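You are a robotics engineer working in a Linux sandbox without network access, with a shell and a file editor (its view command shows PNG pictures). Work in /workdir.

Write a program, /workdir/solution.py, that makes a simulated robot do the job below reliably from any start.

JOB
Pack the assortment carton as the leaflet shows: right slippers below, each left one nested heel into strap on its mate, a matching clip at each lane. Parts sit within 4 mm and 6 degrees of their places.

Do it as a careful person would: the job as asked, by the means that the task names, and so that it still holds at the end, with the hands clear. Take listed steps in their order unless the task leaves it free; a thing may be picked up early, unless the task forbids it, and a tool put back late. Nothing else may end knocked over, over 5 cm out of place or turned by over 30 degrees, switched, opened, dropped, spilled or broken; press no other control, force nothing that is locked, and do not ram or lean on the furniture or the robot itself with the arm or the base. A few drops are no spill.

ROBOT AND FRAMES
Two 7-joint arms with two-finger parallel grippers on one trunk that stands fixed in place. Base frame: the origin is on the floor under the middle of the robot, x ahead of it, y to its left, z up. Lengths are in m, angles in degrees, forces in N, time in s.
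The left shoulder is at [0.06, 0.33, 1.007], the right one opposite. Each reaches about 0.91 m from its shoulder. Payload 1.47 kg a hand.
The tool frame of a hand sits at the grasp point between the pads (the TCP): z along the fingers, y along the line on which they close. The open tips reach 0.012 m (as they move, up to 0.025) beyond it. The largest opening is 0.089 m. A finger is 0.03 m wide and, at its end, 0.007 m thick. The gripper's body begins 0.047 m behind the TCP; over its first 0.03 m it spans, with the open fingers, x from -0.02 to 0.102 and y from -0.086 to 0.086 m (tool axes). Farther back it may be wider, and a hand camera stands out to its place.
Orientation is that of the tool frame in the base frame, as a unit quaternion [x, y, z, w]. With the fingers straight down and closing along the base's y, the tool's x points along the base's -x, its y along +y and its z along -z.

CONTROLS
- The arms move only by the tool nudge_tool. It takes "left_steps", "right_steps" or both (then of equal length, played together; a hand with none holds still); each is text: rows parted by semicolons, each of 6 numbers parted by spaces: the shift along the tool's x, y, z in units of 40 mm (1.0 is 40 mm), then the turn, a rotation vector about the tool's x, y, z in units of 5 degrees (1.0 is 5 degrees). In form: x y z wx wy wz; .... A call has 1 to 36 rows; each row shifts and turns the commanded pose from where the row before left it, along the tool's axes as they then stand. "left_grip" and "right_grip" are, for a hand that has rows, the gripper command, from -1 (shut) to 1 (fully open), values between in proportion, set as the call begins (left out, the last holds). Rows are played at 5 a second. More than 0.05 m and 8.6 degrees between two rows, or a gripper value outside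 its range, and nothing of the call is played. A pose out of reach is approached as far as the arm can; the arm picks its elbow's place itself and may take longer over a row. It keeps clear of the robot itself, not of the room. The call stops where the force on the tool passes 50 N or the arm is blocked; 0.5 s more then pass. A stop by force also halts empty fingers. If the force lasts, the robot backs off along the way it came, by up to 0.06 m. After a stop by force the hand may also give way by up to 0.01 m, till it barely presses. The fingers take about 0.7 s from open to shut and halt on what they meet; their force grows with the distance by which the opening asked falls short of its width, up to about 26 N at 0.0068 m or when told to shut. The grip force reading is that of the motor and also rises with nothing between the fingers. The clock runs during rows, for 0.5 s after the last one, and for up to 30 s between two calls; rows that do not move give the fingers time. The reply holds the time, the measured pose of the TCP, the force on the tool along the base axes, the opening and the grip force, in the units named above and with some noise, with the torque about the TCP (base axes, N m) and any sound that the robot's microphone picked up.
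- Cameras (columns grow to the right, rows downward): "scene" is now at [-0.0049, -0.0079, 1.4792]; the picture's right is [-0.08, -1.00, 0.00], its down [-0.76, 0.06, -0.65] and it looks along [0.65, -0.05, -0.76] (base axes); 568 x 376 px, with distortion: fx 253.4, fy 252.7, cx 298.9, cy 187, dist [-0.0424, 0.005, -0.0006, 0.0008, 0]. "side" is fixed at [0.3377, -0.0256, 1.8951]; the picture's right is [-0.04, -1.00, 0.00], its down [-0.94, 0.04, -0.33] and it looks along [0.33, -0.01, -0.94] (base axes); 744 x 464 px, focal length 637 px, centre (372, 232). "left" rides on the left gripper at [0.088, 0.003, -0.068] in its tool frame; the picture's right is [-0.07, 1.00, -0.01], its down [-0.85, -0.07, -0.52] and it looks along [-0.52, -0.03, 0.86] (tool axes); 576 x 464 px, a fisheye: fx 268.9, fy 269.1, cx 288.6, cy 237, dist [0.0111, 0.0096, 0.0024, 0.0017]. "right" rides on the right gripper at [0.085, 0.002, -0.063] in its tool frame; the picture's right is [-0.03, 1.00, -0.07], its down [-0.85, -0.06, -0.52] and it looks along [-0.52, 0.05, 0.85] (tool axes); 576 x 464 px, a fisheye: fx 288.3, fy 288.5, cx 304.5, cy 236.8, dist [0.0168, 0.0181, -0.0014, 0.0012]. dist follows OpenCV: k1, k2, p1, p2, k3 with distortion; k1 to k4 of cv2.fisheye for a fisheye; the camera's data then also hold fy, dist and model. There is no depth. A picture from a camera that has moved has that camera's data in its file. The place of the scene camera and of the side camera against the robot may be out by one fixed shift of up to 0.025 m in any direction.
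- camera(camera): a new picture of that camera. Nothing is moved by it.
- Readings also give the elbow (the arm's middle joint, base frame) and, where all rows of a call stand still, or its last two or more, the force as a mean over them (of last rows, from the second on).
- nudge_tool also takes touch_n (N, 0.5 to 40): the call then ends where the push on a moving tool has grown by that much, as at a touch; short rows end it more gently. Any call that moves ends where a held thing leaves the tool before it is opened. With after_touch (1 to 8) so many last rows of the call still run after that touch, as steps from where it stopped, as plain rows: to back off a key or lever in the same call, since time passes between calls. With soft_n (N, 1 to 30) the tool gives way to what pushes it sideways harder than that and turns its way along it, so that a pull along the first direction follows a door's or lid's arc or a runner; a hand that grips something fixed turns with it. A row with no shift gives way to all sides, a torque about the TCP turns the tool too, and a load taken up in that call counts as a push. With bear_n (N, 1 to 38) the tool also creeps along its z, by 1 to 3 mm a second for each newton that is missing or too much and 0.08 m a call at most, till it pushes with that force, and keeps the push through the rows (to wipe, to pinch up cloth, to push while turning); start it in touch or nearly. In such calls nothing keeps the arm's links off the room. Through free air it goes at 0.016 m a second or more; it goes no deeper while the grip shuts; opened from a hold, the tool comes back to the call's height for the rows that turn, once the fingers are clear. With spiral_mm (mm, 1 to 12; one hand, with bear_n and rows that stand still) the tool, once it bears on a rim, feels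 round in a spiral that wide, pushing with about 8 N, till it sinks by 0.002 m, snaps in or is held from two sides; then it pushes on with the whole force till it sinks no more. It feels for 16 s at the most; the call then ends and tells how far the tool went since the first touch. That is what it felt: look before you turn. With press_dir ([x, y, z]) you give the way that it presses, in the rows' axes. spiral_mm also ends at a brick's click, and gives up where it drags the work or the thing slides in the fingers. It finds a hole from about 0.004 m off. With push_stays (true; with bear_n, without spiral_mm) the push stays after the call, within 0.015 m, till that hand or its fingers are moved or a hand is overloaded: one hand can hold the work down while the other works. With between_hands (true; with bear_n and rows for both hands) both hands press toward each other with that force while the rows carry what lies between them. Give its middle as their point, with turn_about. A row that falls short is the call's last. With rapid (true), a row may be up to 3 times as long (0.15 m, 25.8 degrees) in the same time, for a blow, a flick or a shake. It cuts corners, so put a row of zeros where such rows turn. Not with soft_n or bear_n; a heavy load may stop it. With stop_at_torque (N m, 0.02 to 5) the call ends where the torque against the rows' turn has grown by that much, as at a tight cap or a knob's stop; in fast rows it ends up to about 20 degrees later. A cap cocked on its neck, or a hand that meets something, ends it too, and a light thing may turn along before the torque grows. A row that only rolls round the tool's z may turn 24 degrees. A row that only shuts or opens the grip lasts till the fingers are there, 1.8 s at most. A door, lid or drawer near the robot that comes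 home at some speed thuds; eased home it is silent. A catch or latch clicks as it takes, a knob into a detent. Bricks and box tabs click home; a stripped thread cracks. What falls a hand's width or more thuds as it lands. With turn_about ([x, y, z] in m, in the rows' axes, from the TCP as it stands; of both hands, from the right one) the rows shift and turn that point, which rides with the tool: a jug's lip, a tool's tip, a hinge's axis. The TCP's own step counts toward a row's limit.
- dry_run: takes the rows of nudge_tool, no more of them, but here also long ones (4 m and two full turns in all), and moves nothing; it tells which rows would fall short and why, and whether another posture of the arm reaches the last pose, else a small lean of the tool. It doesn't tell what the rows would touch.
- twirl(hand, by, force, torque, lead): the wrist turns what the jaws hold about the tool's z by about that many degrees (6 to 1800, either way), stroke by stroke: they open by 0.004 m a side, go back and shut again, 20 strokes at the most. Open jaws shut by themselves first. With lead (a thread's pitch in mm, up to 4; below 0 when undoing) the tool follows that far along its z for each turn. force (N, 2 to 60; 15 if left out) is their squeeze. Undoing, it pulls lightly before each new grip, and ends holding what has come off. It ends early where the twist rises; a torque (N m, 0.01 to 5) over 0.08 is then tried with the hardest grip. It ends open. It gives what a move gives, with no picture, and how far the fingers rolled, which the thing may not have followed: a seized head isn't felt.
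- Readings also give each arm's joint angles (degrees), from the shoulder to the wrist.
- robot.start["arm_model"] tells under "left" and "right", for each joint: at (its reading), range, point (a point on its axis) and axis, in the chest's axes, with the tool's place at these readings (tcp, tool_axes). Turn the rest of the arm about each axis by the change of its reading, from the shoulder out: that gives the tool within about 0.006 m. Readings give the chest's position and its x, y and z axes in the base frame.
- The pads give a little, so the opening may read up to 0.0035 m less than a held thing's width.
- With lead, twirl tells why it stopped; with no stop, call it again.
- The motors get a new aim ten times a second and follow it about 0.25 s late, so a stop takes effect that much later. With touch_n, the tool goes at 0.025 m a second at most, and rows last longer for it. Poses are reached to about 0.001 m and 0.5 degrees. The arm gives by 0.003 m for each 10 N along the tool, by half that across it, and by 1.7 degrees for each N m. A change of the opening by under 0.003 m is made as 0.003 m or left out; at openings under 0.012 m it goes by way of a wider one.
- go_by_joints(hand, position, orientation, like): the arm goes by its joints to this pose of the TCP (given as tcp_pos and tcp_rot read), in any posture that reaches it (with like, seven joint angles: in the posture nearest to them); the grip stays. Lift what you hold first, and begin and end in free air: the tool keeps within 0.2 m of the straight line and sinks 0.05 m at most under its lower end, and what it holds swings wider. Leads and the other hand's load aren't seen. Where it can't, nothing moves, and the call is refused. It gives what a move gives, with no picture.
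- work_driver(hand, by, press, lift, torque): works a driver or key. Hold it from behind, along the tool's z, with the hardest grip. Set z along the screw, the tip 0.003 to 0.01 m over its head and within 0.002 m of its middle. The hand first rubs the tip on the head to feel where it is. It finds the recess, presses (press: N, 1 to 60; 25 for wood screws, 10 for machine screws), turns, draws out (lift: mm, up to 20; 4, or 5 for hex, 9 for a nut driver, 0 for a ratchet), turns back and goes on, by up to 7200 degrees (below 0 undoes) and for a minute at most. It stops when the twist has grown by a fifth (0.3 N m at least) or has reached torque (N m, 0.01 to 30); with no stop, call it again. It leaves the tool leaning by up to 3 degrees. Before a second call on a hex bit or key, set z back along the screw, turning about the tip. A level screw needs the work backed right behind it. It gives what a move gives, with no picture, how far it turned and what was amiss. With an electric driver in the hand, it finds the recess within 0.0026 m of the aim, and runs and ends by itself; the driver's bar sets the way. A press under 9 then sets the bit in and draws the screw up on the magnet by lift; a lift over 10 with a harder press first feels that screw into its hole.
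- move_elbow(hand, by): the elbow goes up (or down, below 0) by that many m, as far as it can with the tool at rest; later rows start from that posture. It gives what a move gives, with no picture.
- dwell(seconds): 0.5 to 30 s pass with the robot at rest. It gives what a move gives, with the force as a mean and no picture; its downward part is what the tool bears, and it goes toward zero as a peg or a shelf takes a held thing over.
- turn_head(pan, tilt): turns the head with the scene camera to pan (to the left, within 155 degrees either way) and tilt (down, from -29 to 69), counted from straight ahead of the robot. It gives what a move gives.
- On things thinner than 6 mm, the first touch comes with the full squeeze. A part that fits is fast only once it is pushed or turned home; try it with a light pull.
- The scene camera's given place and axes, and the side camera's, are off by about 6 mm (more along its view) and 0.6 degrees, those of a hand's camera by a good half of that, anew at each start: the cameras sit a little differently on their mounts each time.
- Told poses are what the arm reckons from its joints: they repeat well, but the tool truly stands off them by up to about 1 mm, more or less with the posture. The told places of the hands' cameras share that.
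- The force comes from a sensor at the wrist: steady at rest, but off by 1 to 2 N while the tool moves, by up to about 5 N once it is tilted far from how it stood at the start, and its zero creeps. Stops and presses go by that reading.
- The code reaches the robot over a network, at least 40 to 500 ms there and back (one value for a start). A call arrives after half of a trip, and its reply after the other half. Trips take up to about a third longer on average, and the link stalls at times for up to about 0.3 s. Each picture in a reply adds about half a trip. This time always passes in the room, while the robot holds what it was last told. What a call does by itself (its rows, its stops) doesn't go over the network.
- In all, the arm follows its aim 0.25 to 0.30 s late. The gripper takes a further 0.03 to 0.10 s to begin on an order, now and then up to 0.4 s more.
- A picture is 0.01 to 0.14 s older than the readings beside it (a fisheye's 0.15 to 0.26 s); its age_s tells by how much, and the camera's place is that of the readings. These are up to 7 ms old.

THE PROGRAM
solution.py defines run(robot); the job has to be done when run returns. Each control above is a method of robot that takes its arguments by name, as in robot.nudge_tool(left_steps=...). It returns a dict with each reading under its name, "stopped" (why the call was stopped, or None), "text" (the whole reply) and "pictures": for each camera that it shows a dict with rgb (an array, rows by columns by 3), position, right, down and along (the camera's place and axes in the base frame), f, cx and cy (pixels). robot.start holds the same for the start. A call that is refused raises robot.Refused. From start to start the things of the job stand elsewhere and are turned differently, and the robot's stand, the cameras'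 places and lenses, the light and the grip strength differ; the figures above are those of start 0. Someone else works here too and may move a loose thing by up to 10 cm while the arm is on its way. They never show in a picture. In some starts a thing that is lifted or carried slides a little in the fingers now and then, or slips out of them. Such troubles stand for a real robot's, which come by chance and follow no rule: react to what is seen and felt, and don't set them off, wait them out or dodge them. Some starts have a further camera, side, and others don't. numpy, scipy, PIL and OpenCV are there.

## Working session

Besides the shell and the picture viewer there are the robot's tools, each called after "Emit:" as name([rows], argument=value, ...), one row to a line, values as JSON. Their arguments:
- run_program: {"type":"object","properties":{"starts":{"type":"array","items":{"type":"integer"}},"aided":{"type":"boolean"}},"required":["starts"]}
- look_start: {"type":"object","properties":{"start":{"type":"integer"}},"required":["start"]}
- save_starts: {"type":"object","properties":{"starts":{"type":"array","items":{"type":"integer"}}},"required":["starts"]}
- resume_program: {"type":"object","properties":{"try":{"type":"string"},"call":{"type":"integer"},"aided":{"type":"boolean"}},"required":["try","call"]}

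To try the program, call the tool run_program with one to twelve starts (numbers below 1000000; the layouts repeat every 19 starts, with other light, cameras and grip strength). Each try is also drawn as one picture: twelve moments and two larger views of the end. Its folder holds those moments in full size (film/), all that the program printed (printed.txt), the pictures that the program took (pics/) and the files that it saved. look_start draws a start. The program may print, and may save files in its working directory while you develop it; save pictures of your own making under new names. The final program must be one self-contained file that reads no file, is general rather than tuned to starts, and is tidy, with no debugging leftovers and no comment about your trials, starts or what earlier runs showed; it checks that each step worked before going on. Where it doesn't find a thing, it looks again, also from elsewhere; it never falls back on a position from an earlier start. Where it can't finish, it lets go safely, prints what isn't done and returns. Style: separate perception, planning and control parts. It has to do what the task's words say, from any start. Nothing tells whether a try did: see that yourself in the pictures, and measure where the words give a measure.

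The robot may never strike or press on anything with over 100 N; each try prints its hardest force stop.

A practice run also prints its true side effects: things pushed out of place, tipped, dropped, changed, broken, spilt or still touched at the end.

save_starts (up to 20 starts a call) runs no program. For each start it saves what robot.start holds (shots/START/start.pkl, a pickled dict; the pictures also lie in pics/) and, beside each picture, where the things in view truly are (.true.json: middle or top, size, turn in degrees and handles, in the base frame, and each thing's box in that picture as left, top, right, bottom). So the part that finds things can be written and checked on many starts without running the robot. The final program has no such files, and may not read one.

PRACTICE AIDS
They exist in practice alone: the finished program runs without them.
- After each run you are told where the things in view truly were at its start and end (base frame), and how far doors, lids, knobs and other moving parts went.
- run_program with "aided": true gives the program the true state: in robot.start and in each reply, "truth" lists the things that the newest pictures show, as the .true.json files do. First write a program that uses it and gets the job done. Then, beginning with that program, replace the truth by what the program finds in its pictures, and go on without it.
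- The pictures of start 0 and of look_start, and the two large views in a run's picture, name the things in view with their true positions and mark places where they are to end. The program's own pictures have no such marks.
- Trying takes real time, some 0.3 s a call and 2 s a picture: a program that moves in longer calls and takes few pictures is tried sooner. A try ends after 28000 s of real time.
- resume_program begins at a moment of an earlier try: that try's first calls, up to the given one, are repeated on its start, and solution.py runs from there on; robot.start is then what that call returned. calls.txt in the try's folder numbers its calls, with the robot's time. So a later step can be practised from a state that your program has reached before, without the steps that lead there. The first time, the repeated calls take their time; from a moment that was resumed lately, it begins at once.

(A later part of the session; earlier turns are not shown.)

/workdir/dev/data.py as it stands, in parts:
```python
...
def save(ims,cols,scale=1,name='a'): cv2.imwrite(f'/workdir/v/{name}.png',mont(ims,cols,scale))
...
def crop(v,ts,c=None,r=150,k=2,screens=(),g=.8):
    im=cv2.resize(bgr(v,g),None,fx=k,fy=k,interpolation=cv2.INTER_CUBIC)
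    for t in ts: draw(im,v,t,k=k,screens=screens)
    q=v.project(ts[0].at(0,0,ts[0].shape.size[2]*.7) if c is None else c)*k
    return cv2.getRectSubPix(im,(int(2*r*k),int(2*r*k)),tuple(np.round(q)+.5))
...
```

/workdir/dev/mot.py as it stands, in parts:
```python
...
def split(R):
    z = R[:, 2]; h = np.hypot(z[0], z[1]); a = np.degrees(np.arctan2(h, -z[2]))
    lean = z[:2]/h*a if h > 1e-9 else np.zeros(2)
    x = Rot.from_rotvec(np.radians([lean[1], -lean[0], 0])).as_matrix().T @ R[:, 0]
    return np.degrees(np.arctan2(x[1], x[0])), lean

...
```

Emit:
run_program(starts=[199,200,201,202,203,204,205,206,207,208])

```text
start 199: the program ran to its end; ended at 1212 s after 587 calls; force stops 0; side effects: none; picture: runs/049_start199/film.png
truly, at the start (base frame, m): slotted end piece middle [0.643, -0.237, 0.761], turned -8.0 degrees; slotted end piece middle [0.634, -0.296, 0.761], turned -4.0 degrees; card divider middle [0.758, 0.197, 0.771], turned -176.0 degrees; card divider middle [0.76, 0.171, 0.771], turned -176.0 degrees; card divider middle [0.762, 0.145, 0.771], turned -176.0 degrees; small pink right-foot slipper middle [0.548, -0.484, 0.761], turned 164.0 degrees; small pink left-foot slipper middle [0.738, -0.468, 0.761], turned -13.0 degrees; pink size clip middle [0.634, -0.33, 0.751], turned 172.0 degrees; small green right-foot slipper middle [0.896, -0.336, 0.761], turned 18.0 degrees; small green left-foot slipper middle [0.551, 0.325, 0.761], turned -172.0 degrees; green size clip middle [0.693, -0.353, 0.751], turned 19.0 degrees; small blue right-foot slipper middle [0.722, 0.313, 0.761], turned -10.0 degrees; small blue left-foot slipper middle [0.638, -0.435, 0.761], turned 2.0 degrees; blue size clip middle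 [0.573, -0.335, 0.751], turned 174.0 degrees; small white right-foot slipper middle [0.86, 0.363, 0.761], turned 4.0 degrees; small white left-foot slipper middle [0.634, 0.316, 0.761], turned 16.0 degrees
truly, at the end (base frame, m): slotted end piece middle [0.81, -0.048, 0.765], turned -91.0 degrees; slotted end piece middle [0.556, -0.044, 0.765], turned 89.0 degrees; card divider middle [0.684, 0.026, 0.77], turned 179.0 degrees; card divider middle [0.682, -0.046, 0.77], turned 179.0 degrees; card divider middle [0.682, -0.117, 0.77], turned 179.0 degrees; small pink right-foot slipper middle [0.713, 0.06, 0.765], turned -89.0 degrees; small pink left-foot slipper middle [0.654, 0.062, 0.782], turned 88.0 degrees; pink size clip middle [0.548, 0.064, 0.802], turned -91.0 degrees; small green right-foot slipper middle [0.714, -0.01, 0.765], turned -90.0 degrees; small green left-foot slipper middle [0.652, -0.008, 0.782], turned 88.0 degrees; green size clip middle [0.547, -0.008, 0.802], turned 89.0 degrees; small blue right-foot slipper middle [0.714, -0.083, 0.765], turned -88.0 degrees; small blue left-foot slipper middle [0.652, -0.08, 0.782], turned 88.0 degrees; blue size clip middle [0.546, -0.08, 0.802], turned -90.0 degrees; small white right-foot slipper middle [0.714, -0.155, 0.765], turned -92.0 degrees; small white left-foot slipper middle [0.65, -0.152, 0.782], turned 89.0 degrees
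The carton is packed.

start 200: the program ran to its end; ended at 1294 s after 626 calls; force stops 0; side effects: none; picture: runs/049_start200/film.png
truly, at the start (base frame, m): slotted end piece middle [0.682, -0.271, 0.756], turned 3.0 degrees; slotted end piece middle [0.69, -0.313, 0.756], turned -2.0 degrees; card divider middle [0.715, 0.186, 0.767], turned 164.0 degrees; card divider middle [0.708, 0.16, 0.767], turned 164.0 degrees; card divider middle [0.7, 0.135, 0.767], turned 164.0 degrees; small pink right-foot slipper middle [0.601, 0.36, 0.756], turned 1.0 degrees; small pink left-foot slipper middle [0.795, 0.278, 0.756], turned -174.0 degrees; pink size clip middle [0.725, -0.363, 0.746], turned -179.0 degrees; small green right-foot slipper middle [0.911, -0.447, 0.756], turned 0.0 degrees; small green left-foot slipper middle [0.761, -0.473, 0.756], turned 5.0 degrees; green size clip middle [0.668, -0.396, 0.746], turned 24.0 degrees; small blue right-foot slipper middle [0.878, 0.287, 0.756], turned -180.0 degrees; small blue left-foot slipper middle [0.545, -0.516, 0.756], turned 7.0 degrees; blue size clip middle [0.605, -0.363, 0.746], turned -36.0 degrees; small white right-foot slipper middle [0.649, -0.509, 0.756], turned -24.0 degrees; small white left-foot slipper middle [0.674, 0.313, 0.756], turned -16.0 degrees
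truly, at the end (base frame, m): slotted end piece middle [0.832, -0.083, 0.76], turned -94.0 degrees; slotted end piece middle [0.575, -0.065, 0.76], turned 86.0 degrees; card divider middle [0.709, -0.002, 0.766], turned 176.0 degrees; card divider middle [0.702, -0.075, 0.766], turned 176.0 degrees; card divider middle [0.697, -0.147, 0.766], turned 176.0 degrees; small pink right-foot slipper middle [0.743, 0.033, 0.76], turned -92.0 degrees; small pink left-foot slipper middle [0.679, 0.038, 0.777], turned 86.0 degrees; pink size clip middle [0.573, 0.046, 0.798], turned -94.0 degrees; small green right-foot slipper middle [0.738, -0.041, 0.76], turned -92.0 degrees; small green left-foot slipper middle [0.674, -0.037, 0.777], turned 84.0 degrees; green size clip middle [0.568, -0.027, 0.798], turned 86.0 degrees; small blue right-foot slipper middle [0.733, -0.115, 0.76], turned -95.0 degrees; small blue left-foot slipper middle [0.67, -0.109, 0.777], turned 85.0 degrees; blue size clip middle [0.564, -0.102, 0.798], turned 86.0 degrees; small white right-foot slipper middle [0.728, -0.187, 0.76], turned -93.0 degrees; small white left-foot slipper middle [0.664, -0.18, 0.777], turned 85.0 degrees
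The carton is packed.

start 201: the program ran to its end; ended at 1480 s after 648 calls; force stops 0; side effects: none; picture: runs/049_start201/film.png
truly, at the start (base frame, m): slotted end piece middle [0.647, -0.258, 0.755], turned 2.0 degrees; slotted end piece middle [0.628, -0.315, 0.755], turned 8.0 degrees; card divider middle [0.714, 0.197, 0.76], turned -174.0 degrees; card divider middle [0.715, 0.151, 0.765], turned -174.0 degrees; card divider middle [0.731, 0.109, 0.76], turned -172.0 degrees; small pink right-foot slipper middle [0.582, 0.363, 0.755], turned 8.0 degrees; small pink left-foot slipper middle [0.773, -0.46, 0.755], turned -9.0 degrees; pink size clip middle [0.709, -0.402, 0.745], turned -13.0 degrees; small green right-foot slipper middle [0.883, 0.26, 0.755], turned -180.0 degrees; small green left-foot slipper middle [0.515, -0.452, 0.755], turned -8.0 degrees; green size clip middle [0.653, -0.395, 0.745], turned -12.0 degrees; small blue right-foot slipper middle [0.915, -0.463, 0.755], turned -35.0 degrees; small blue left-foot slipper middle [0.77, 0.28, 0.755], turned 172.0 degrees; blue size clip middle [0.838, -0.374, 0.745], turned 15.0 degrees; small white right-foot slipper middle [0.624, -0.497, 0.755], turned -6.0 degrees; small white left-foot slipper middle [0.667, 0.325, 0.755], turned -1.0 degrees
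truly, at the end (base frame, m): slotted end piece middle [0.812, -0.081, 0.758], turned -94.0 degrees; slotted end piece middle [0.56, -0.065, 0.758], turned 86.0 degrees; card divider middle [0.69, -0.002, 0.764], turned 176.0 degrees; card divider middle [0.687, -0.073, 0.764], turned 176.0 degrees; card divider middle [0.682, -0.144, 0.764], turned 177.0 degrees; small pink right-foot slipper middle [0.724, 0.032, 0.758], turned -95.0 degrees; small pink left-foot slipper middle [0.662, 0.036, 0.775], turned 84.0 degrees; pink size clip middle [0.557, 0.043, 0.796], turned 86.0 degrees; small green right-foot slipper middle [0.718, -0.04, 0.758], turned -93.0 degrees; small green left-foot slipper middle [0.658, -0.036, 0.775], turned 87.0 degrees; green size clip middle [0.553, -0.029, 0.796], turned 86.0 degrees; small blue right-foot slipper middle [0.716, -0.11, 0.758], turned -93.0 degrees; small blue left-foot slipper middle [0.655, -0.105, 0.775], turned 86.0 degrees; blue size clip middle [0.549, -0.101, 0.796], turned 87.0 degrees; small white right-foot slipper middle [0.709, -0.182, 0.758], turned -93.0 degrees; small white left-foot slipper middle [0.648, -0.178, 0.775], turned 86.0 degrees
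The carton is packed.

start 202: the program ran to its end; ended at 1374 s after 592 calls; force stops 0; side effects: none; picture: runs/049_start202/film.png
truly, at the start (base frame, m): slotted end piece middle [0.687, -0.179, 0.766], turned 5.0 degrees; slotted end piece middle [0.727, -0.216, 0.766], turned 1.0 degrees; card divider middle [0.633, 0.277, 0.776], turned -180.0 degrees; card divider middle [0.654, 0.251, 0.776], turned -180.0 degrees; card divider middle [0.654, 0.225, 0.776], turned -180.0 degrees; small pink right-foot slipper middle [0.59, -0.376, 0.766], turned -179.0 degrees; small pink left-foot slipper middle [0.542, 0.436, 0.766], turned -149.0 degrees; pink size clip middle [0.892, -0.185, 0.756], turned -2.0 degrees; small green right-foot slipper middle [0.891, -0.332, 0.766], turned 6.0 degrees; small green left-foot slipper middle [0.834, 0.454, 0.766], turned -165.0 degrees; green size clip middle [0.622, -0.28, 0.756], turned -5.0 degrees; small blue right-foot slipper middle [0.675, -0.378, 0.766], turned -171.0 degrees; small blue left-foot slipper middle [0.774, -0.369, 0.766], turned 3.0 degrees; blue size clip middle [0.731, -0.273, 0.756], turned -25.0 degrees; small white right-foot slipper middle [0.641, 0.41, 0.766], turned 178.0 degrees; small white left-foot slipper middle [0.747, 0.416, 0.766], turned -180.0 degrees
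truly, at the end (base frame, m): slotted end piece middle [0.83, 0.049, 0.77], turned -87.0 degrees; slotted end piece middle [0.574, 0.034, 0.77], turned 93.0 degrees; card divider middle [0.698, 0.114, 0.776], turned -177.0 degrees; card divider middle [0.701, 0.041, 0.776], turned -177.0 degrees; card divider middle [0.705, -0.031, 0.776], turned -177.0 degrees; small pink right-foot slipper middle [0.725, 0.15, 0.77], turned -89.0 degrees; small pink left-foot slipper middle [0.665, 0.149, 0.787], turned 92.0 degrees; pink size clip middle [0.558, 0.142, 0.808], turned 93.0 degrees; small green right-foot slipper middle [0.732, 0.078, 0.77], turned -87.0 degrees; small green left-foot slipper middle [0.668, 0.074, 0.787], turned 92.0 degrees; green size clip middle [0.563, 0.069, 0.808], turned 93.0 degrees; small blue right-foot slipper middle [0.734, 0.006, 0.77], turned -86.0 degrees; small blue left-foot slipper middle [0.673, 0.004, 0.787], turned 92.0 degrees; blue size clip middle [0.567, -0.004, 0.808], turned 93.0 degrees; small white right-foot slipper middle [0.741, -0.067, 0.77], turned -88.0 degrees; small white left-foot slipper middle [0.679, -0.069, 0.787], turned 93.0 degrees
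The carton is packed.

start 203: the program ran to its end; ended at 1598 s after 685 calls; force stops 0; side effects: none; picture: runs/049_start203/film.png
truly, at the start (base frame, m): slotted end piece middle [0.652, -0.333, 0.758], turned -6.0 degrees; slotted end piece middle [0.604, -0.391, 0.758], turned -10.0 degrees; card divider middle [0.736, 0.124, 0.769], turned 174.0 degrees; card divider middle [0.733, 0.096, 0.769], turned 174.0 degrees; card divider middle [0.73, 0.069, 0.769], turned 174.0 degrees; small pink right-foot slipper middle [0.613, 0.289, 0.758], turned -1.0 degrees; small pink left-foot slipper middle [0.483, -0.551, 0.758], turned 160.0 degrees; pink size clip middle [0.717, -0.488, 0.747], turned 2.0 degrees; small green right-foot slipper middle [0.577, -0.567, 0.758], turned 6.0 degrees; small green left-foot slipper middle [0.655, -0.588, 0.758], turned 1.0 degrees; green size clip middle [0.522, -0.415, 0.747], turned -20.0 degrees; small blue right-foot slipper middle [0.91, 0.262, 0.758], turned 153.0 degrees; small blue left-foot slipper middle [0.784, 0.228, 0.758], turned -12.0 degrees; blue size clip middle [0.766, -0.473, 0.747], turned -6.0 degrees; small white right-foot slipper middle [0.896, -0.485, 0.758], turned -32.0 degrees; small white left-foot slipper middle [0.701, 0.244, 0.758], turned 3.0 degrees
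truly, at the end (base frame, m): slotted end piece middle [0.811, -0.164, 0.762], turned -99.0 degrees; slotted end piece middle [0.545, -0.123, 0.762], turned 81.0 degrees; card divider middle [0.69, -0.068, 0.768], turned 171.0 degrees; card divider middle [0.678, -0.143, 0.768], turned 171.0 degrees; card divider middle [0.667, -0.219, 0.768], turned 171.0 degrees; small pink right-foot slipper middle [0.728, -0.036, 0.762], turned -96.0 degrees; small pink left-foot slipper middle [0.663, -0.025, 0.779], turned 81.0 degrees; pink size clip middle [0.552, -0.008, 0.801], turned 81.0 degrees; small green right-foot slipper middle [0.719, -0.111, 0.762], turned -97.0 degrees; small green left-foot slipper middle [0.651, -0.101, 0.779], turned 80.0 degrees; green size clip middle [0.541, -0.085, 0.801], turned 81.0 degrees; small blue right-foot slipper middle [0.707, -0.188, 0.762], turned -97.0 degrees; small blue left-foot slipper middle [0.639, -0.178, 0.779], turned 79.0 degrees; blue size clip middle [0.53, -0.162, 0.801], turned 81.0 degrees; small white right-foot slipper middle [0.695, -0.263, 0.762], turned -96.0 degrees; small white left-foot slipper middle [0.629, -0.252, 0.779], turned 80.0 degrees
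The carton is packed.

start 204: the program ran to its end; ended at 1634 s after 763 calls; force stops 0; side effects: none; picture: runs/049_start204/film.png
truly, at the start (base frame, m): slotted end piece middle [0.676, -0.231, 0.769], turned -6.0 degrees; slotted end piece middle [0.656, -0.273, 0.769], turned -6.0 degrees; card divider middle [0.661, 0.24, 0.779], turned 167.0 degrees; card divider middle [0.655, 0.214, 0.779], turned 167.0 degrees; card divider middle [0.658, 0.167, 0.775], turned 171.0 degrees; small pink right-foot slipper middle [0.57, 0.393, 0.769], turned -25.0 degrees; small pink left-foot slipper middle [0.616, -0.437, 0.769], turned 167.0 degrees; pink size clip middle [0.801, -0.317, 0.758], turned 10.0 degrees; small green right-foot slipper middle [0.857, -0.429, 0.769], turned -18.0 degrees; small green left-foot slipper middle [0.724, -0.421, 0.769], turned 166.0 degrees; green size clip middle [0.566, -0.363, 0.758], turned 0.0 degrees; small blue right-foot slipper middle [0.661, 0.353, 0.769], turned 169.0 degrees; small blue left-foot slipper middle [0.527, -0.475, 0.769], turned 2.0 degrees; blue size clip middle [0.691, -0.322, 0.758], turned 16.0 degrees; small white right-foot slipper middle [0.905, 0.334, 0.769], turned 139.0 degrees; small white left-foot slipper middle [0.753, 0.335, 0.769], turned 9.0 degrees
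truly, at the end (base frame, m): slotted end piece middle [0.821, -0.035, 0.773], turned -92.0 degrees; slotted end piece middle [0.558, -0.027, 0.773], turned 88.0 degrees; card divider middle [0.691, 0.043, 0.778], turned 178.0 degrees; card divider middle [0.689, -0.031, 0.778], turned 178.0 degrees; card divider middle [0.688, -0.105, 0.778], turned 178.0 degrees; small pink right-foot slipper middle [0.724, 0.081, 0.773], turned -90.0 degrees; small pink left-foot slipper middle [0.662, 0.083, 0.79], turned 88.0 degrees; pink size clip middle [0.552, 0.086, 0.811], turned 88.0 degrees; small green right-foot slipper middle [0.723, 0.006, 0.773], turned -90.0 degrees; small green left-foot slipper middle [0.658, 0.006, 0.79], turned 88.0 degrees; green size clip middle [0.55, 0.011, 0.811], turned 88.0 degrees; small blue right-foot slipper middle [0.721, -0.071, 0.773], turned -92.0 degrees; small blue left-foot slipper middle [0.658, -0.068, 0.79], turned 88.0 degrees; blue size clip middle [0.548, -0.064, 0.811], turned 88.0 degrees; small white right-foot slipper middle [0.718, -0.143, 0.773], turned -91.0 degrees; small white left-foot slipper middle [0.654, -0.141, 0.79], turned 86.0 degrees
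The carton is packed.

start 205: the program ran to its end; ended at 2821 s after 1123 calls; force stops 0; side effects: none; picture: runs/049_start205/film.png
truly, at the start (base frame, m): slotted end piece middle [0.675, -0.281, 0.768], turned -12.0 degrees; slotted end piece middle [0.692, -0.319, 0.768], turned -11.0 degrees; card divider middle [0.697, 0.184, 0.779], turned 172.0 degrees; card divider middle [0.693, 0.157, 0.779], turned 172.0 degrees; card divider middle [0.668, 0.114, 0.774], turned 170.0 degrees; small pink right-foot slipper middle [0.68, 0.311, 0.768], turned 178.0 degrees; small pink left-foot slipper middle [0.725, -0.504, 0.768], turned -10.0 degrees; pink size clip middle [0.65, -0.346, 0.757], turned 8.0 degrees; small green right-foot slipper middle [0.6, 0.303, 0.768], turned 2.0 degrees; small green left-foot slipper middle [0.768, 0.315, 0.768], turned -178.0 degrees; green size clip middle [0.691, -0.366, 0.757], turned 23.0 degrees; small blue right-foot slipper middle [0.629, -0.454, 0.768], turned -17.0 degrees; small blue left-foot slipper middle [0.532, -0.463, 0.768], turned 2.0 degrees; blue size clip middle [0.588, -0.366, 0.757], turned 175.0 degrees; small white right-foot slipper middle [0.873, -0.497, 0.768], turned 19.0 degrees; small white left-foot slipper middle [0.89, 0.31, 0.768], turned -25.0 degrees
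truly, at the end (base frame, m): slotted end piece middle [0.83, -0.086, 0.772], turned -94.0 degrees; slotted end piece middle [0.56, -0.068, 0.772], turned 86.0 degrees; card divider middle [0.7, 0.0, 0.778], turned 176.0 degrees; card divider middle [0.694, -0.076, 0.778], turned 176.0 degrees; card divider middle [0.691, -0.153, 0.778], turned 176.0 degrees; small pink right-foot slipper middle [0.737, 0.037, 0.772], turned -94.0 degrees; small pink left-foot slipper middle [0.669, 0.041, 0.79], turned 87.0 degrees; pink size clip middle [0.558, 0.049, 0.812], turned 86.0 degrees; small green right-foot slipper middle [0.731, -0.038, 0.772], turned -93.0 degrees; small green left-foot slipper middle [0.666, -0.035, 0.79], turned 87.0 degrees; green size clip middle [0.553, -0.027, 0.812], turned 86.0 degrees; small blue right-foot slipper middle [0.726, -0.115, 0.772], turned -93.0 degrees; small blue left-foot slipper middle [0.66, -0.11, 0.79], turned 87.0 degrees; blue size clip middle [0.548, -0.104, 0.812], turned -93.0 degrees; small white right-foot slipper middle [0.722, -0.195, 0.772], turned -93.0 degrees; small white left-foot slipper middle [0.655, -0.19, 0.79], turned 87.0 degrees
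The carton is packed.

start 206: the program ran to its end; ended at 1595 s after 619 calls; force stops 0; side effects: none; picture: runs/049_start206/film.png
truly, at the start (base frame, m): slotted end piece middle [0.692, -0.284, 0.766], turned -10.0 degrees; slotted end piece middle [0.664, -0.318, 0.766], turned -9.0 degrees; card divider middle [0.688, 0.154, 0.777], turned 169.0 degrees; card divider middle [0.682, 0.127, 0.777], turned 169.0 degrees; card divider middle [0.677, 0.1, 0.777], turned 169.0 degrees; small pink right-foot slipper middle [0.603, 0.343, 0.766], turned 12.0 degrees; small pink left-foot slipper middle [0.513, -0.52, 0.766], turned 172.0 degrees; pink size clip middle [0.691, -0.383, 0.756], turned 41.0 degrees; small green right-foot slipper middle [0.883, -0.495, 0.766], turned -11.0 degrees; small green left-foot slipper middle [0.687, 0.291, 0.766], turned -7.0 degrees; green size clip middle [0.869, -0.36, 0.756], turned -139.0 degrees; small blue right-foot slipper middle [0.9, 0.263, 0.766], turned 179.0 degrees; small blue left-foot slipper middle [0.684, -0.537, 0.766], turned 171.0 degrees; blue size clip middle [0.763, -0.375, 0.756], turned -172.0 degrees; small white right-foot slipper middle [0.618, -0.467, 0.766], turned -10.0 degrees; small white left-foot slipper middle [0.797, 0.28, 0.766], turned -163.0 degrees
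truly, at the end (base frame, m): slotted end piece middle [0.824, -0.104, 0.77], turned -96.0 degrees; slotted end piece middle [0.559, -0.077, 0.77], turned 84.0 degrees; card divider middle [0.7, -0.016, 0.776], turned 174.0 degrees; card divider middle [0.692, -0.091, 0.776], turned 174.0 degrees; card divider middle [0.683, -0.166, 0.776], turned 174.0 degrees; small pink right-foot slipper middle [0.735, 0.019, 0.77], turned -94.0 degrees; small pink left-foot slipper middle [0.67, 0.024, 0.788], turned 84.0 degrees; pink size clip middle [0.561, 0.036, 0.809], turned 85.0 degrees; small green right-foot slipper middle [0.73, -0.058, 0.77], turned -93.0 degrees; small green left-foot slipper middle [0.664, -0.051, 0.788], turned 84.0 degrees; green size clip middle [0.554, -0.038, 0.809], turned -96.0 degrees; small blue right-foot slipper middle [0.721, -0.131, 0.77], turned -95.0 degrees; small blue left-foot slipper middle [0.654, -0.126, 0.788], turned 84.0 degrees; blue size clip middle [0.546, -0.114, 0.809], turned -96.0 degrees; small white right-foot slipper middle [0.712, -0.207, 0.77], turned -95.0 degrees; small white left-foot slipper middle [0.648, -0.201, 0.788], turned 83.0 degrees
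The carton is packed.

start 207: the program ran to its end; ended at 1587 s after 717 calls; force stops 0; side effects: none; picture: runs/049_start207/film.png
truly, at the start (base frame, m): slotted end piece middle [0.683, -0.298, 0.758], turned -5.0 degrees; slotted end piece middle [0.682, -0.341, 0.758], turned -2.0 degrees; card divider middle [0.711, 0.133, 0.768], turned 167.0 degrees; card divider middle [0.705, 0.108, 0.768], turned 167.0 degrees; card divider middle [0.699, 0.082, 0.768], turned 167.0 degrees; small pink right-foot slipper middle [0.625, -0.524, 0.758], turned 162.0 degrees; small pink left-foot slipper middle [0.842, 0.273, 0.758], turned 6.0 degrees; pink size clip middle [0.573, -0.397, 0.747], turned 175.0 degrees; small green right-foot slipper middle [0.93, 0.251, 0.758], turned 14.0 degrees; small green left-foot slipper middle [0.524, -0.501, 0.758], turned 7.0 degrees; green size clip middle [0.676, -0.407, 0.747], turned 159.0 degrees; small blue right-foot slipper middle [0.608, 0.266, 0.758], turned -5.0 degrees; small blue left-foot slipper middle [0.714, -0.555, 0.758], turned -178.0 degrees; blue size clip middle [0.631, -0.383, 0.747], turned 171.0 degrees; small white right-foot slipper middle [0.886, -0.467, 0.758], turned -27.0 degrees; small white left-foot slipper middle [0.729, 0.257, 0.758], turned 14.0 degrees
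truly, at the end (base frame, m): slotted end piece middle [0.837, -0.125, 0.762], turned -98.0 degrees; slotted end piece middle [0.583, -0.089, 0.762], turned 82.0 degrees; card divider middle [0.72, -0.035, 0.767], turned 172.0 degrees; card divider middle [0.711, -0.107, 0.767], turned 172.0 degrees; card divider middle [0.701, -0.179, 0.767], turned 172.0 degrees; small pink right-foot slipper middle [0.757, -0.001, 0.762], turned -98.0 degrees; small pink left-foot slipper middle [0.695, 0.006, 0.779], turned 82.0 degrees; pink size clip middle [0.59, 0.021, 0.799], turned -98.0 degrees; small green right-foot slipper middle [0.746, -0.076, 0.762], turned -98.0 degrees; small green left-foot slipper middle [0.683, -0.067, 0.779], turned 80.0 degrees; green size clip middle [0.579, -0.051, 0.799], turned -98.0 degrees; small blue right-foot slipper middle [0.736, -0.147, 0.762], turned -98.0 degrees; small blue left-foot slipper middle [0.674, -0.139, 0.779], turned 82.0 degrees; blue size clip middle [0.57, -0.123, 0.799], turned -98.0 degrees; small white right-foot slipper middle [0.726, -0.219, 0.762], turned -98.0 degrees; small white left-foot slipper middle [0.664, -0.209, 0.779], turned 81.0 degrees
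The carton is packed.

start 208: the program ran to its end; ended at 1443 s after 658 calls; force stops 0; side effects: none; picture: runs/049_start208/film.png
truly, at the start (base frame, m): slotted end piece middle [0.721, -0.26, 0.758], turned -2.0 degrees; slotted end piece middle [0.647, -0.308, 0.758], turned -6.0 degrees; card divider middle [0.72, 0.181, 0.769], turned 169.0 degrees; card divider middle [0.715, 0.155, 0.769], turned 169.0 degrees; card divider middle [0.71, 0.129, 0.769], turned 169.0 degrees; small pink right-foot slipper middle [0.705, -0.496, 0.758], turned -176.0 degrees; small pink left-foot slipper middle [0.621, -0.444, 0.758], turned 174.0 degrees; pink size clip middle [0.534, -0.227, 0.748], turned -179.0 degrees; small green right-foot slipper middle [0.579, 0.302, 0.758], turned 9.0 degrees; small green left-foot slipper middle [0.786, 0.289, 0.758], turned 155.0 degrees; green size clip middle [0.73, -0.366, 0.748], turned -9.0 degrees; small blue right-foot slipper middle [0.52, -0.498, 0.758], turned 10.0 degrees; small blue left-foot slipper middle [0.667, 0.304, 0.758], turned 168.0 degrees; blue size clip middle [0.562, -0.337, 0.748], turned 158.0 degrees; small white right-foot slipper middle [0.917, -0.412, 0.758], turned -46.0 degrees; small white left-foot slipper middle [0.92, 0.292, 0.758], turned -6.0 degrees
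truly, at the end (base frame, m): slotted end piece middle [0.813, -0.08, 0.762], turned -95.0 degrees; slotted end piece middle [0.555, -0.057, 0.762], turned 85.0 degrees; card divider middle [0.691, 0.005, 0.768], turned 175.0 degrees; card divider middle [0.685, -0.068, 0.768], turned 175.0 degrees; card divider middle [0.678, -0.141, 0.768], turned 175.0 degrees; small pink right-foot slipper middle [0.724, 0.039, 0.762], turned -95.0 degrees; small pink left-foot slipper middle [0.662, 0.046, 0.779], turned 84.0 degrees; pink size clip middle [0.556, 0.056, 0.8], turned 85.0 degrees; small green right-foot slipper middle [0.72, -0.035, 0.762], turned -95.0 degrees; small green left-foot slipper middle [0.656, -0.027, 0.779], turned 84.0 degrees; green size clip middle [0.549, -0.018, 0.8], turned 85.0 degrees; small blue right-foot slipper middle [0.712, -0.108, 0.762], turned -95.0 degrees; small blue left-foot slipper middle [0.65, -0.101, 0.779], turned 84.0 degrees; blue size clip middle [0.542, -0.092, 0.8], turned -95.0 degrees; small white right-foot slipper middle [0.707, -0.182, 0.762], turned -94.0 degrees; small white left-foot slipper middle [0.641, -0.175, 0.779], turned 83.0 degrees
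The carton is packed.
```

```bash
cd /workdir && cat dev/judge.py && python dev/judge.py <<'EOF'
199: 810 -48 -91; 556 -44 89; 684 26 179; 682 -46 179; 682 -117 179; 713 60 -89; 654 62 88; 548 64 -91; 714 -10 -90; 652 -8 88; 547 -8 89; 714 -83 -88; 652 -80 88; 546 -80 -90; 714 -155 -92; 650 -152 89
200: 832 -83 -94; 575 -65 86; 709 -2 176; 702 -75 176; 697 -147 176; 743 33 -92; 679 38 86; 573 46 -94; 738 -41 -92; 674 -37 84; 568 -27 86; 733 -115 -95; 670 -109 85; 564 -102 86; 728 -187 -93; 664 -180 85
201: 812 -81 -94; 560 -65 86; 690 -2 176; 687 -73 176; 682 -144 177; 724 32 -95; 662 36 84; 557 43 86; 718 -40 -93; 658 -36 87; 553 -29 86; 716 -110 -93; 655 -105 86; 549 -101 87; 709 -182 -93; 648 -178 86
202: 830 49 -87; 574 34 93; 698 114 -177; 701 41 -177; 705 -31 -177; 725 150 -89; 665 149 92; 558 142 93; 732 78 -87; 668 74 92; 563 69 93; 734 6 -86; 673 4 92; 567 -4 93; 741 -67 -88; 679 -69 93
203: 811 -164 -99; 545 -123 81; 690 -68 171; 678 -143 171; 667 -219 171; 728 -36 -96; 663 -25 81; 552 -8 81; 719 -111 -97; 651 -101 80; 541 -85 81; 707 -188 -97; 639 -178 79; 530 -162 81; 695 -263 -96; 629 -252 80
204: 821 -35 -92; 558 -27 88; 691 43 178; 689 -31 178; 688 -105 178; 724 81 -90; 662 83 88; 552 86 88; 723 6 -90; 658 6 88; 550 11 88; 721 -71 -92; 658 -68 88; 548 -64 88; 718 -143 -91; 654 -141 86
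205: 830 -86 -94; 560 -68 86; 700 0 176; 694 -76 176; 691 -153 176; 737 37 -94; 669 41 87; 558 49 86; 731 -38 -93; 666 -35 87; 553 -27 86; 726 -115 -93; 660 -110 87; 548 -104 -93; 722 -195 -93; 655 -190 87
206: 824 -104 -96; 559 -77 84; 700 -16 174; 692 -91 174; 683 -166 174; 735 19 -94; 670 24 84; 561 36 85; 730 -58 -93; 664 -51 84; 554 -38 -96; 721 -131 -95; 654 -126 84; 546 -114 -96; 712 -207 -95; 648 -201 83
207: 837 -125 -98; 583 -89 82; 720 -35 172; 711 -107 172; 701 -179 172; 757 -1 -98; 695 6 82; 590 21 -98; 746 -76 -98; 683 -67 80; 579 -51 -98; 736 -147 -98; 674 -139 82; 570 -123 -98; 726 -219 -98; 664 -209 81
208: 813 -80 -95; 555 -57 85; 691 5 175; 685 -68 175; 678 -141 175; 724 39 -95; 662 46 84; 556 56 85; 720 -35 -95; 656 -27 84; 549 -18 85; 712 -108 -95; 650 -101 84; 542 -92 -95; 707 -182 -94; 641 -175 83
EOF
cat src/*.py | grep -v '#dev$' | cmp - solution.py && echo "solution.py = final build"; cp solution.py final_v2.py; ls runs/049_start199 runs/049_start199/film; ls runs/049_start199/pics | tail -8
```

```text
"""stdin: lines 'start: x y yaw; ...' (mm) in the order of the reply: 2 pieces, 3 dividers, (right, left, clip) x3, right, left"""
import sys, numpy as np
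def wrap(a,p): return (a+p/2)%p-p/2
N='P P D D D Rp Lp Cp Rg Lg Cg Rb Lb Cb Rw Lw'.split()
for line in sys.stdin:
    if ':' not in line: continue
    s,r=line.split(':'); A=np.array([[float(v) for v in t.split()] for t in r.split(';')])
    W=np.array([(129.1,0),(-129.1,0),(0,73.4),(0,0),(0,-73.4)]+[(x,(1.5-l)*73.4) for l in range(4) for x in (31.4,-31.4,-138.4)][:-1])
    if A[0,0]<A[1,0]: W[[0,1]]=W[[1,0]]
    W[2:5]=W[2:5][np.argsort(np.argsort(-A[2:5,1]))]
    a=A[:,0]+1j*A[:,1]; w=W[:,0]+1j*W[:,1]
    k=(a[0]-a[1])/(w[0]-w[1]); c=a[:5].mean(); yaw=np.degrees(np.angle(k))
    e=(a-c)/(k/abs(k))-w*abs(k); ya=wrap(A[:,2]-yaw,90)
    i,j=abs(e).argmax(),abs(ya).argmax()
    print(s,'scale %.3f yaw %.1f'%(abs(k),yaw),'worst %s %.1f mm (%.1f %.1f)'%(N[i],abs(e[i]),e[i].real,e[i].imag),'| %s %.1f deg'%(N[j],ya[j]),'OK' if abs(e).max()<4 and abs(ya).max()<6 else 'FAIL')
199 scale 0.984 yaw -0.9 worst Rp 3.1 mm (-2.4 -2.1) | Rb 2.9 deg OK
200 scale 0.998 yaw -4.0 worst Rb 2.3 mm (1.4 -1.8) | Rp 2.0 deg OK
201 scale 0.978 yaw -3.6 worst Lb 2.5 mm (1.6 2.0) | Lp -2.4 deg OK
202 scale 0.993 yaw 3.4 worst Rp 2.7 mm (-1.5 -2.3) | Rp -2.4 deg OK
203 scale 1.042 yaw -8.8 worst Rb 2.9 mm (2.5 -1.4) | Rp 2.8 deg OK
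204 scale 1.019 yaw -1.7 worst Lb 1.8 mm (1.7 -0.5) | Lw -2.3 deg OK
205 scale 1.048 yaw -3.8 worst Lb 2.8 mm (0.2 2.8) | Lp 0.8 deg OK
206 scale 1.032 yaw -5.8 worst Rg 2.8 mm (2.5 -1.3) | Rg 2.8 deg OK
207 scale 0.994 yaw -8.1 worst Rp 2.1 mm (0.1 2.1) | Lg -1.9 deg OK
208 scale 1.003 yaw -5.1 worst Lw 2.3 mm (-2.2 0.2) | Lw -1.9 deg OK
solution.py = final build
runs/049_start199:
calls.txt
film
film.png
pics
printed.txt
solution.py

runs/049_start199/film:
00_0s.png
01_42s.png
02_89s.png
03_143s.png
04_217s.png
05_301s.png
06_377s.png
07_525s.png
08_727s.png
09_896s.png
10_1049s.png
11_1212s.png
632_right.json
632_right.png
634_right.json
634_right.png
639_left.json
639_left.png
641_left.json
641_left.png
```

View /workdir/runs/049_start205/film.png

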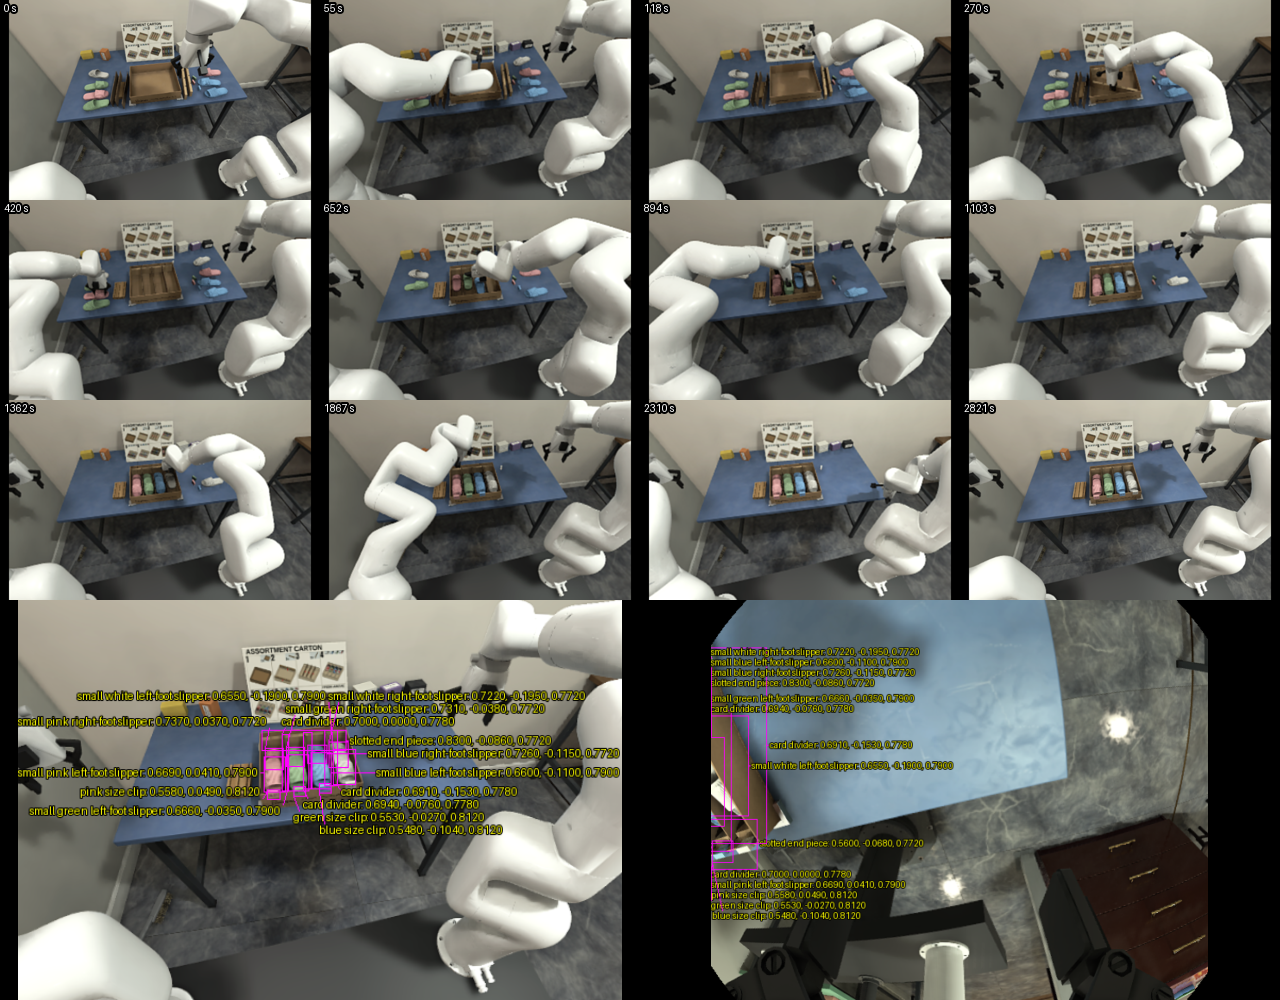

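```bash
cd /workdir && python - <<'EOF'
import glob
from PIL import Image, ImageDraw
ims=[]
for s in range(199,209):
    f=sorted(glob.glob(f'runs/049_start{s}/pics/*_right.png'),key=lambda p:int(p.split('/')[-1].split('_')[0]))[-2]
    im=Image.open(f).convert('RGB').crop((60,40,520,400)); ImageDraw.Draw(im).text((4,4),f'{s} {f.split("/")[-1]}',fill='yellow'); ims.append(im)
M=Image.new('RGB',(460*4,360*3))
for i,im in enumerate(ims): M.paste(im,(460*(i%4),360*(i//4)))
M.save('v/white049.png')
EOF
head -12 runs/049_start205/calls.txt | cut -c1-260; for s in $(seq 199 208); do echo "$s $(grep -ci 'thud' runs/049_start$s/calls.txt) $(grep -ci 'stopp\|left the\|slip' runs/049_start$s/calls.txt) $(grep -c dwell runs/049_start$s/calls.txt) $(grep -c camera runs/049_start$s/calls.txt)"; done
```

```text
1 1.1 s dwell
2 1.1 s camera
3 2.3 s dwell
4 2.4 s camera
5 5.8 s go_by_joints
6 6.9 s dwell
7 10.5 s go_by_joints
8 11.6 s dwell
9 16.6 s nudge_tool
10 17.7 s dwell
11 17.8 s camera
12 20.9 s nudge_tool
199 0 0 25 134
200 0 0 18 150
201 0 0 19 156
202 0 0 20 136
203 0 0 25 170
204 0 0 30 186
205 0 0 33 333
206 0 0 22 149
207 0 0 27 179
208 0 0 26 164
```

View /workdir/v/white049.png

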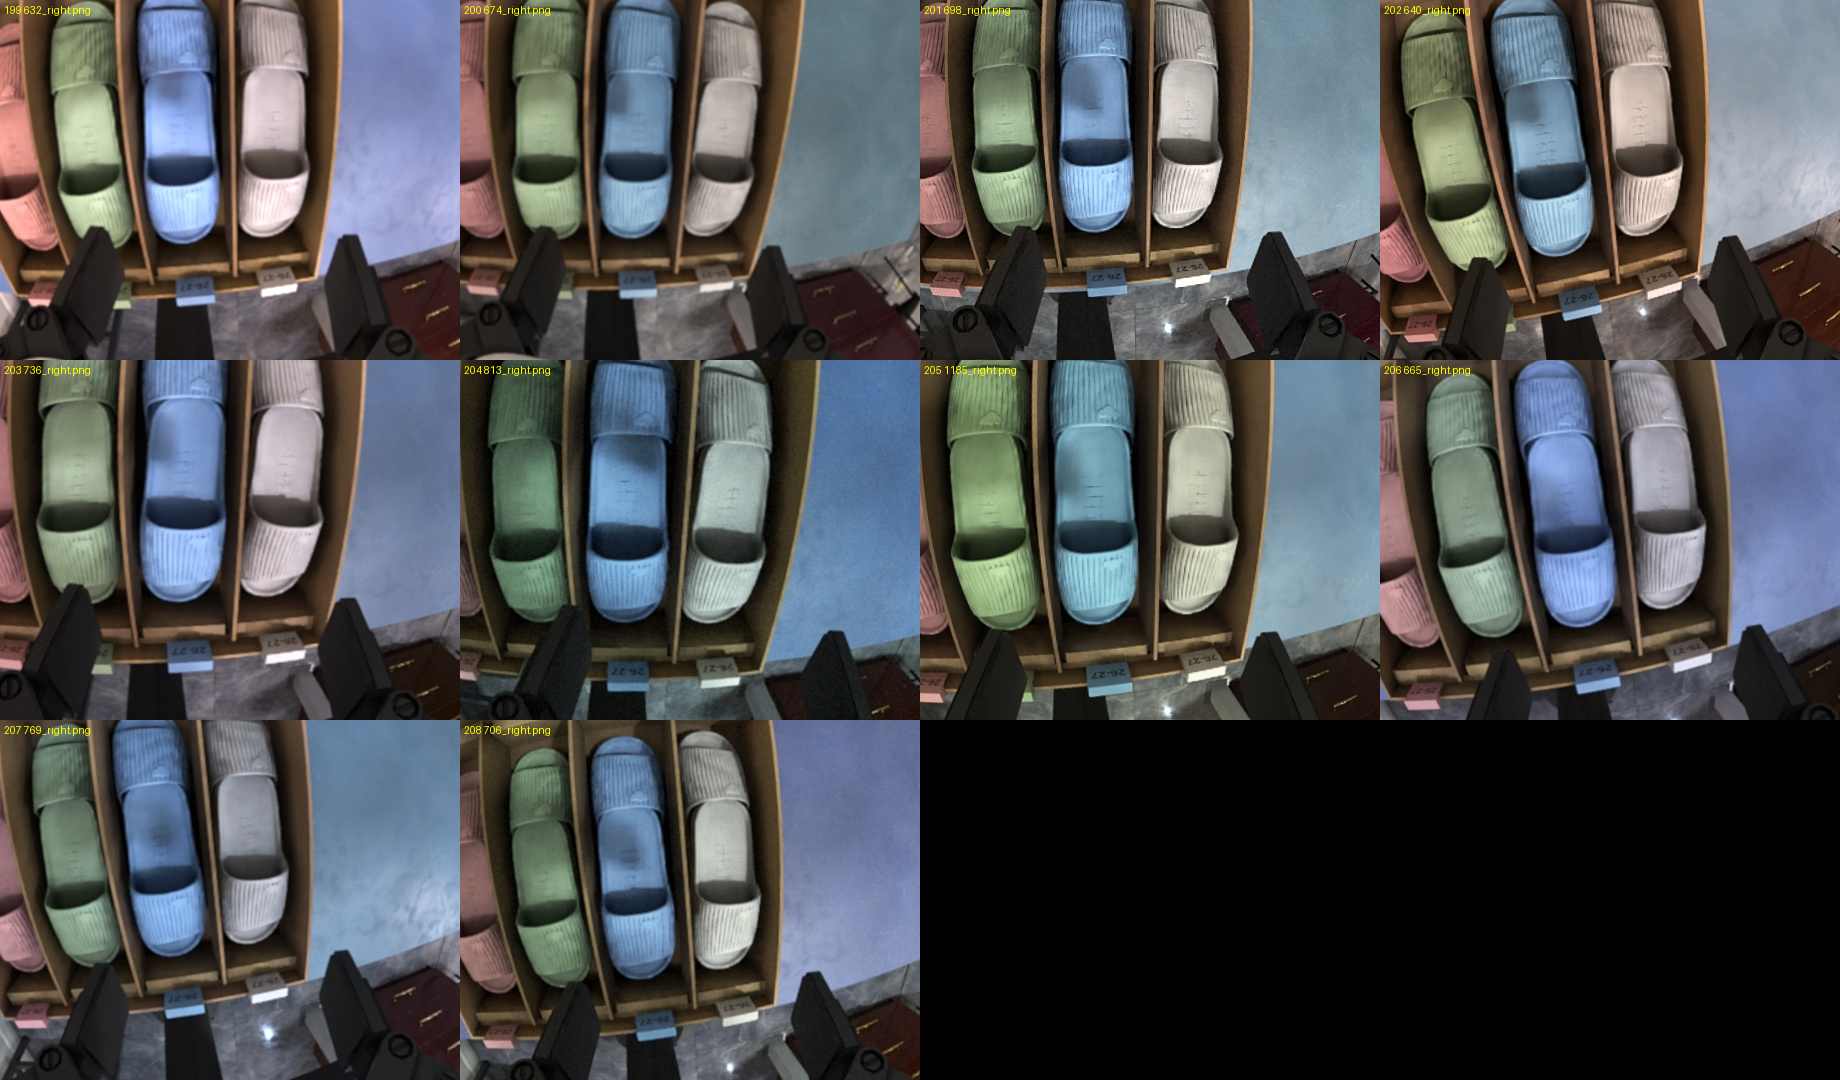

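```bash
cd /workdir && sed -n 1,75p src/20_view.py && grep -n "^class Thing" -A28 solution.py && cat runs/049_start205/pics/1185_right.json && cat dev/pics.py && grep -n "^CLIP\|^def fit\b\|^def fit(" -A3 solution.py
```

```text
# ======================================================================================================
# Perception
# ======================================================================================================

SURE, SEEN, FAINT = 0.6, 0.45, 0.33  # the least matches at which a thing counts as surely, well and possibly seen
PRINT_SHIFT = vec(-0.03, 0.04)       # the tint of a thing against that of its print on the leaflet's warm paper


def sample(image, pixels, how=cv2.INTER_LINEAR):
    grid = pixels.astype(np.float32).reshape(-1, pixels.shape[-2], 2)
    return cv2.remap(image, grid, None, how, borderMode=cv2.BORDER_REPLICATE).reshape(*pixels.shape[:-1], -1)


def tints(colours):
    """Colours without their brightness: the logarithms of red and of blue against green."""
    logs = np.log(colours + 4)
    return logs[..., ::2] - logs[..., 1:2]


def main_tint(colours):
    """The median tint of those colours that are not overexposed, or else of the darkest ones."""
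    peaks = colours.max(-1)
    return np.median(tints(colours[peaks <= max(243, np.percentile(peaks, 3))]), axis=0)


class View:
    """One picture of a hand's fisheye camera, with the pose and opening of the hand that took it."""

    def __init__(self, picture, hand, opening):
        axes = np.array([picture['right'], picture['down'], picture['along']], float).T
        self.told = Pose(1000 * vec(*picture['position']), Rotation.from_matrix(axes).as_matrix())
        self.pose, self.hand, self.opening = self.told, hand, opening
        self.cast = np.zeros(2)
        self.focal = vec(picture['f'], picture['fy'])
        self.centre = vec(picture['cx'], picture['cy']) - 0.5
        self.lens = np.r_[picture['dist'][3::-1], 1.0]
        self.image = cv2.GaussianBlur(np.asarray(picture['rgb'], np.float32), (0, 0), 0.6)
        self.weight = np.ones(self.image.shape[:2], np.float32)

    def singling_out(self, tint, others):
        """The view with little weight on edges that lie away from this tint or belong to the other things."""
        view = copy.copy(self)
        miss = np.linalg.norm(tints(self.image) - self.cast - tint, axis=-1)
        alike = cv2.erode(np.exp(-(miss / 0.2) ** 4).astype(np.float32), np.ones((3, 3)))
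        explained = np.zeros_like(alike)
        for thing in others:
            for pixel in self.project(thing.outline(self.pose.p)).round().astype(int):
                cv2.circle(explained, tuple(pixel.tolist()), 3, 0.8, -1)
        view.weight = cv2.dilate(alike, np.ones((11, 11))) * (1 - explained)
        return view

    def corrected(self, mount_error):
        view = copy.copy(self)
        view.pose = self.told @ mount_error
        return view

    def project(self, points):
        q = (points - self.pose.p) @ self.pose.R
        radius = np.hypot(q[..., 0], q[..., 1]) + 1e-9
        angle = np.arctan2(radius, q[..., 2])
        return q[..., :2] * (angle * np.polyval(self.lens, angle ** 2) / radius)[..., None] * self.focal + self.centre

    def shows(self, points, screens=()):
        """Whether each point is in the picture, hidden neither by the hand nor by one of the boxes."""
        pixels = self.project(points)
        size = vec(*self.image.shape[1::-1])
        seen = np.all((pixels > 6) & (pixels < size - 7), -1) & (np.linalg.norm(pixels - size / 2, axis=-1) < 300)
        for box in hand_boxes(self.hand, self.opening) + list(screens):
            seen &= ~box.hides(self.pose.p, points, 1.0)
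        return seen


def hand_boxes(hand, opening):
290:class Thing:
291-    """A shape at a pose, with how well it matched the pictures (0 to 1) and the lane that its colour belongs to."""
292-
293-    def __init__(self, shape, pose, scale, match=0.0, lane=None):
294-        self.shape, self.pose, self.scale, self.match, self.lane = shape, pose, scale, match, lane
295-
296-    def at(self, *point):
297-        """A point given in the measures of a set of scale 1."""
298-        return self.pose(vec(*point) * self.scale)
299-
300-    @property
301-    def middle(self):
302-        return self.at(0, 0, self.shape.size[2] / 2)
303-
304-    @property
305-    def lowest(self):
306-        return self.pose(np.concatenate(self.shape.solids) * self.scale)[:, 2].min()
307-
308-    @property
309-    def spine(self):
310-        """Points along its length, well within it."""
311-        size = self.shape.size
312-        height = size[2] * (0.18 if self.shape in SLIPPERS else 0.82 if self.shape is CLIP else 0.5)
313-        return self.pose((np.outer(np.linspace(-0.4, 0.4, 61), size * (size == size.max())) + Z * height) * self.scale)
314-
315-    def facing(self, eye):
316-        """How squarely a plate's broad face is seen from the eye: 1 or -1 head on, 0 edge on."""
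317-        return unit(self.pose.inverse(eye))[1]
318-
{"position": [0.7133, -0.1018, 0.9942], "right": [-0.048, -0.9723, 0.2289], "down": [-0.9372, 0.1231, 0.3263], "along": [-0.3454, -0.1989, -0.9171], "f": 293.5, "cx": 289.9, "cy": 238.1, "fy": 293.8, "dist": [0.0332, 0.0038, -0.0012, 0.0011], "model": "fisheye", "age_s": 0.203}import sys, glob, cv2, numpy as np
d='/workdir/runs/'+sys.argv[1]+'/pics/'; I=[]
for n in sys.argv[2:]:
    f=glob.glob(d+'%03d_*.png'%int(n))[0]; im=cv2.imread(f); cv2.putText(im,n,(5,25),0,0.8,(0,255,255),2); I.append(im)
while len(I)%3: I.append(I[0]*0)
cv2.imwrite('/workdir/v/a.png',np.vstack([np.hstack(I[i:i+3]) for i in range(0,len(I),3)]))
156:CLIP_SIZE, CLIP_SEAT = vec(32.0, 10.0, 25.0), 52.5  # the seat is the height of its underside on the carton's wall
157-LANE_PITCH = 73.4
158-RACK_FLOOR = 5.0
159-STRAP_REAR, STRAP_MIDDLE, STRAP_FRONT = 3.4, 29.7, 53.5
--
287:CLIP = plain_block(CLIP_SIZE)
288-
289-
290-class Thing:
--
496:def fit(thing, views, spread, screens=(), reaches=(6, 4, 3, 2, 2), axes=np.eye(3)):
497-    """Moves the thing along and about the axes until its edges lie on those of the pictures.
498-
499-    Returns the thing and the views; these have changed if the spread lets the camera's mount change.
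```

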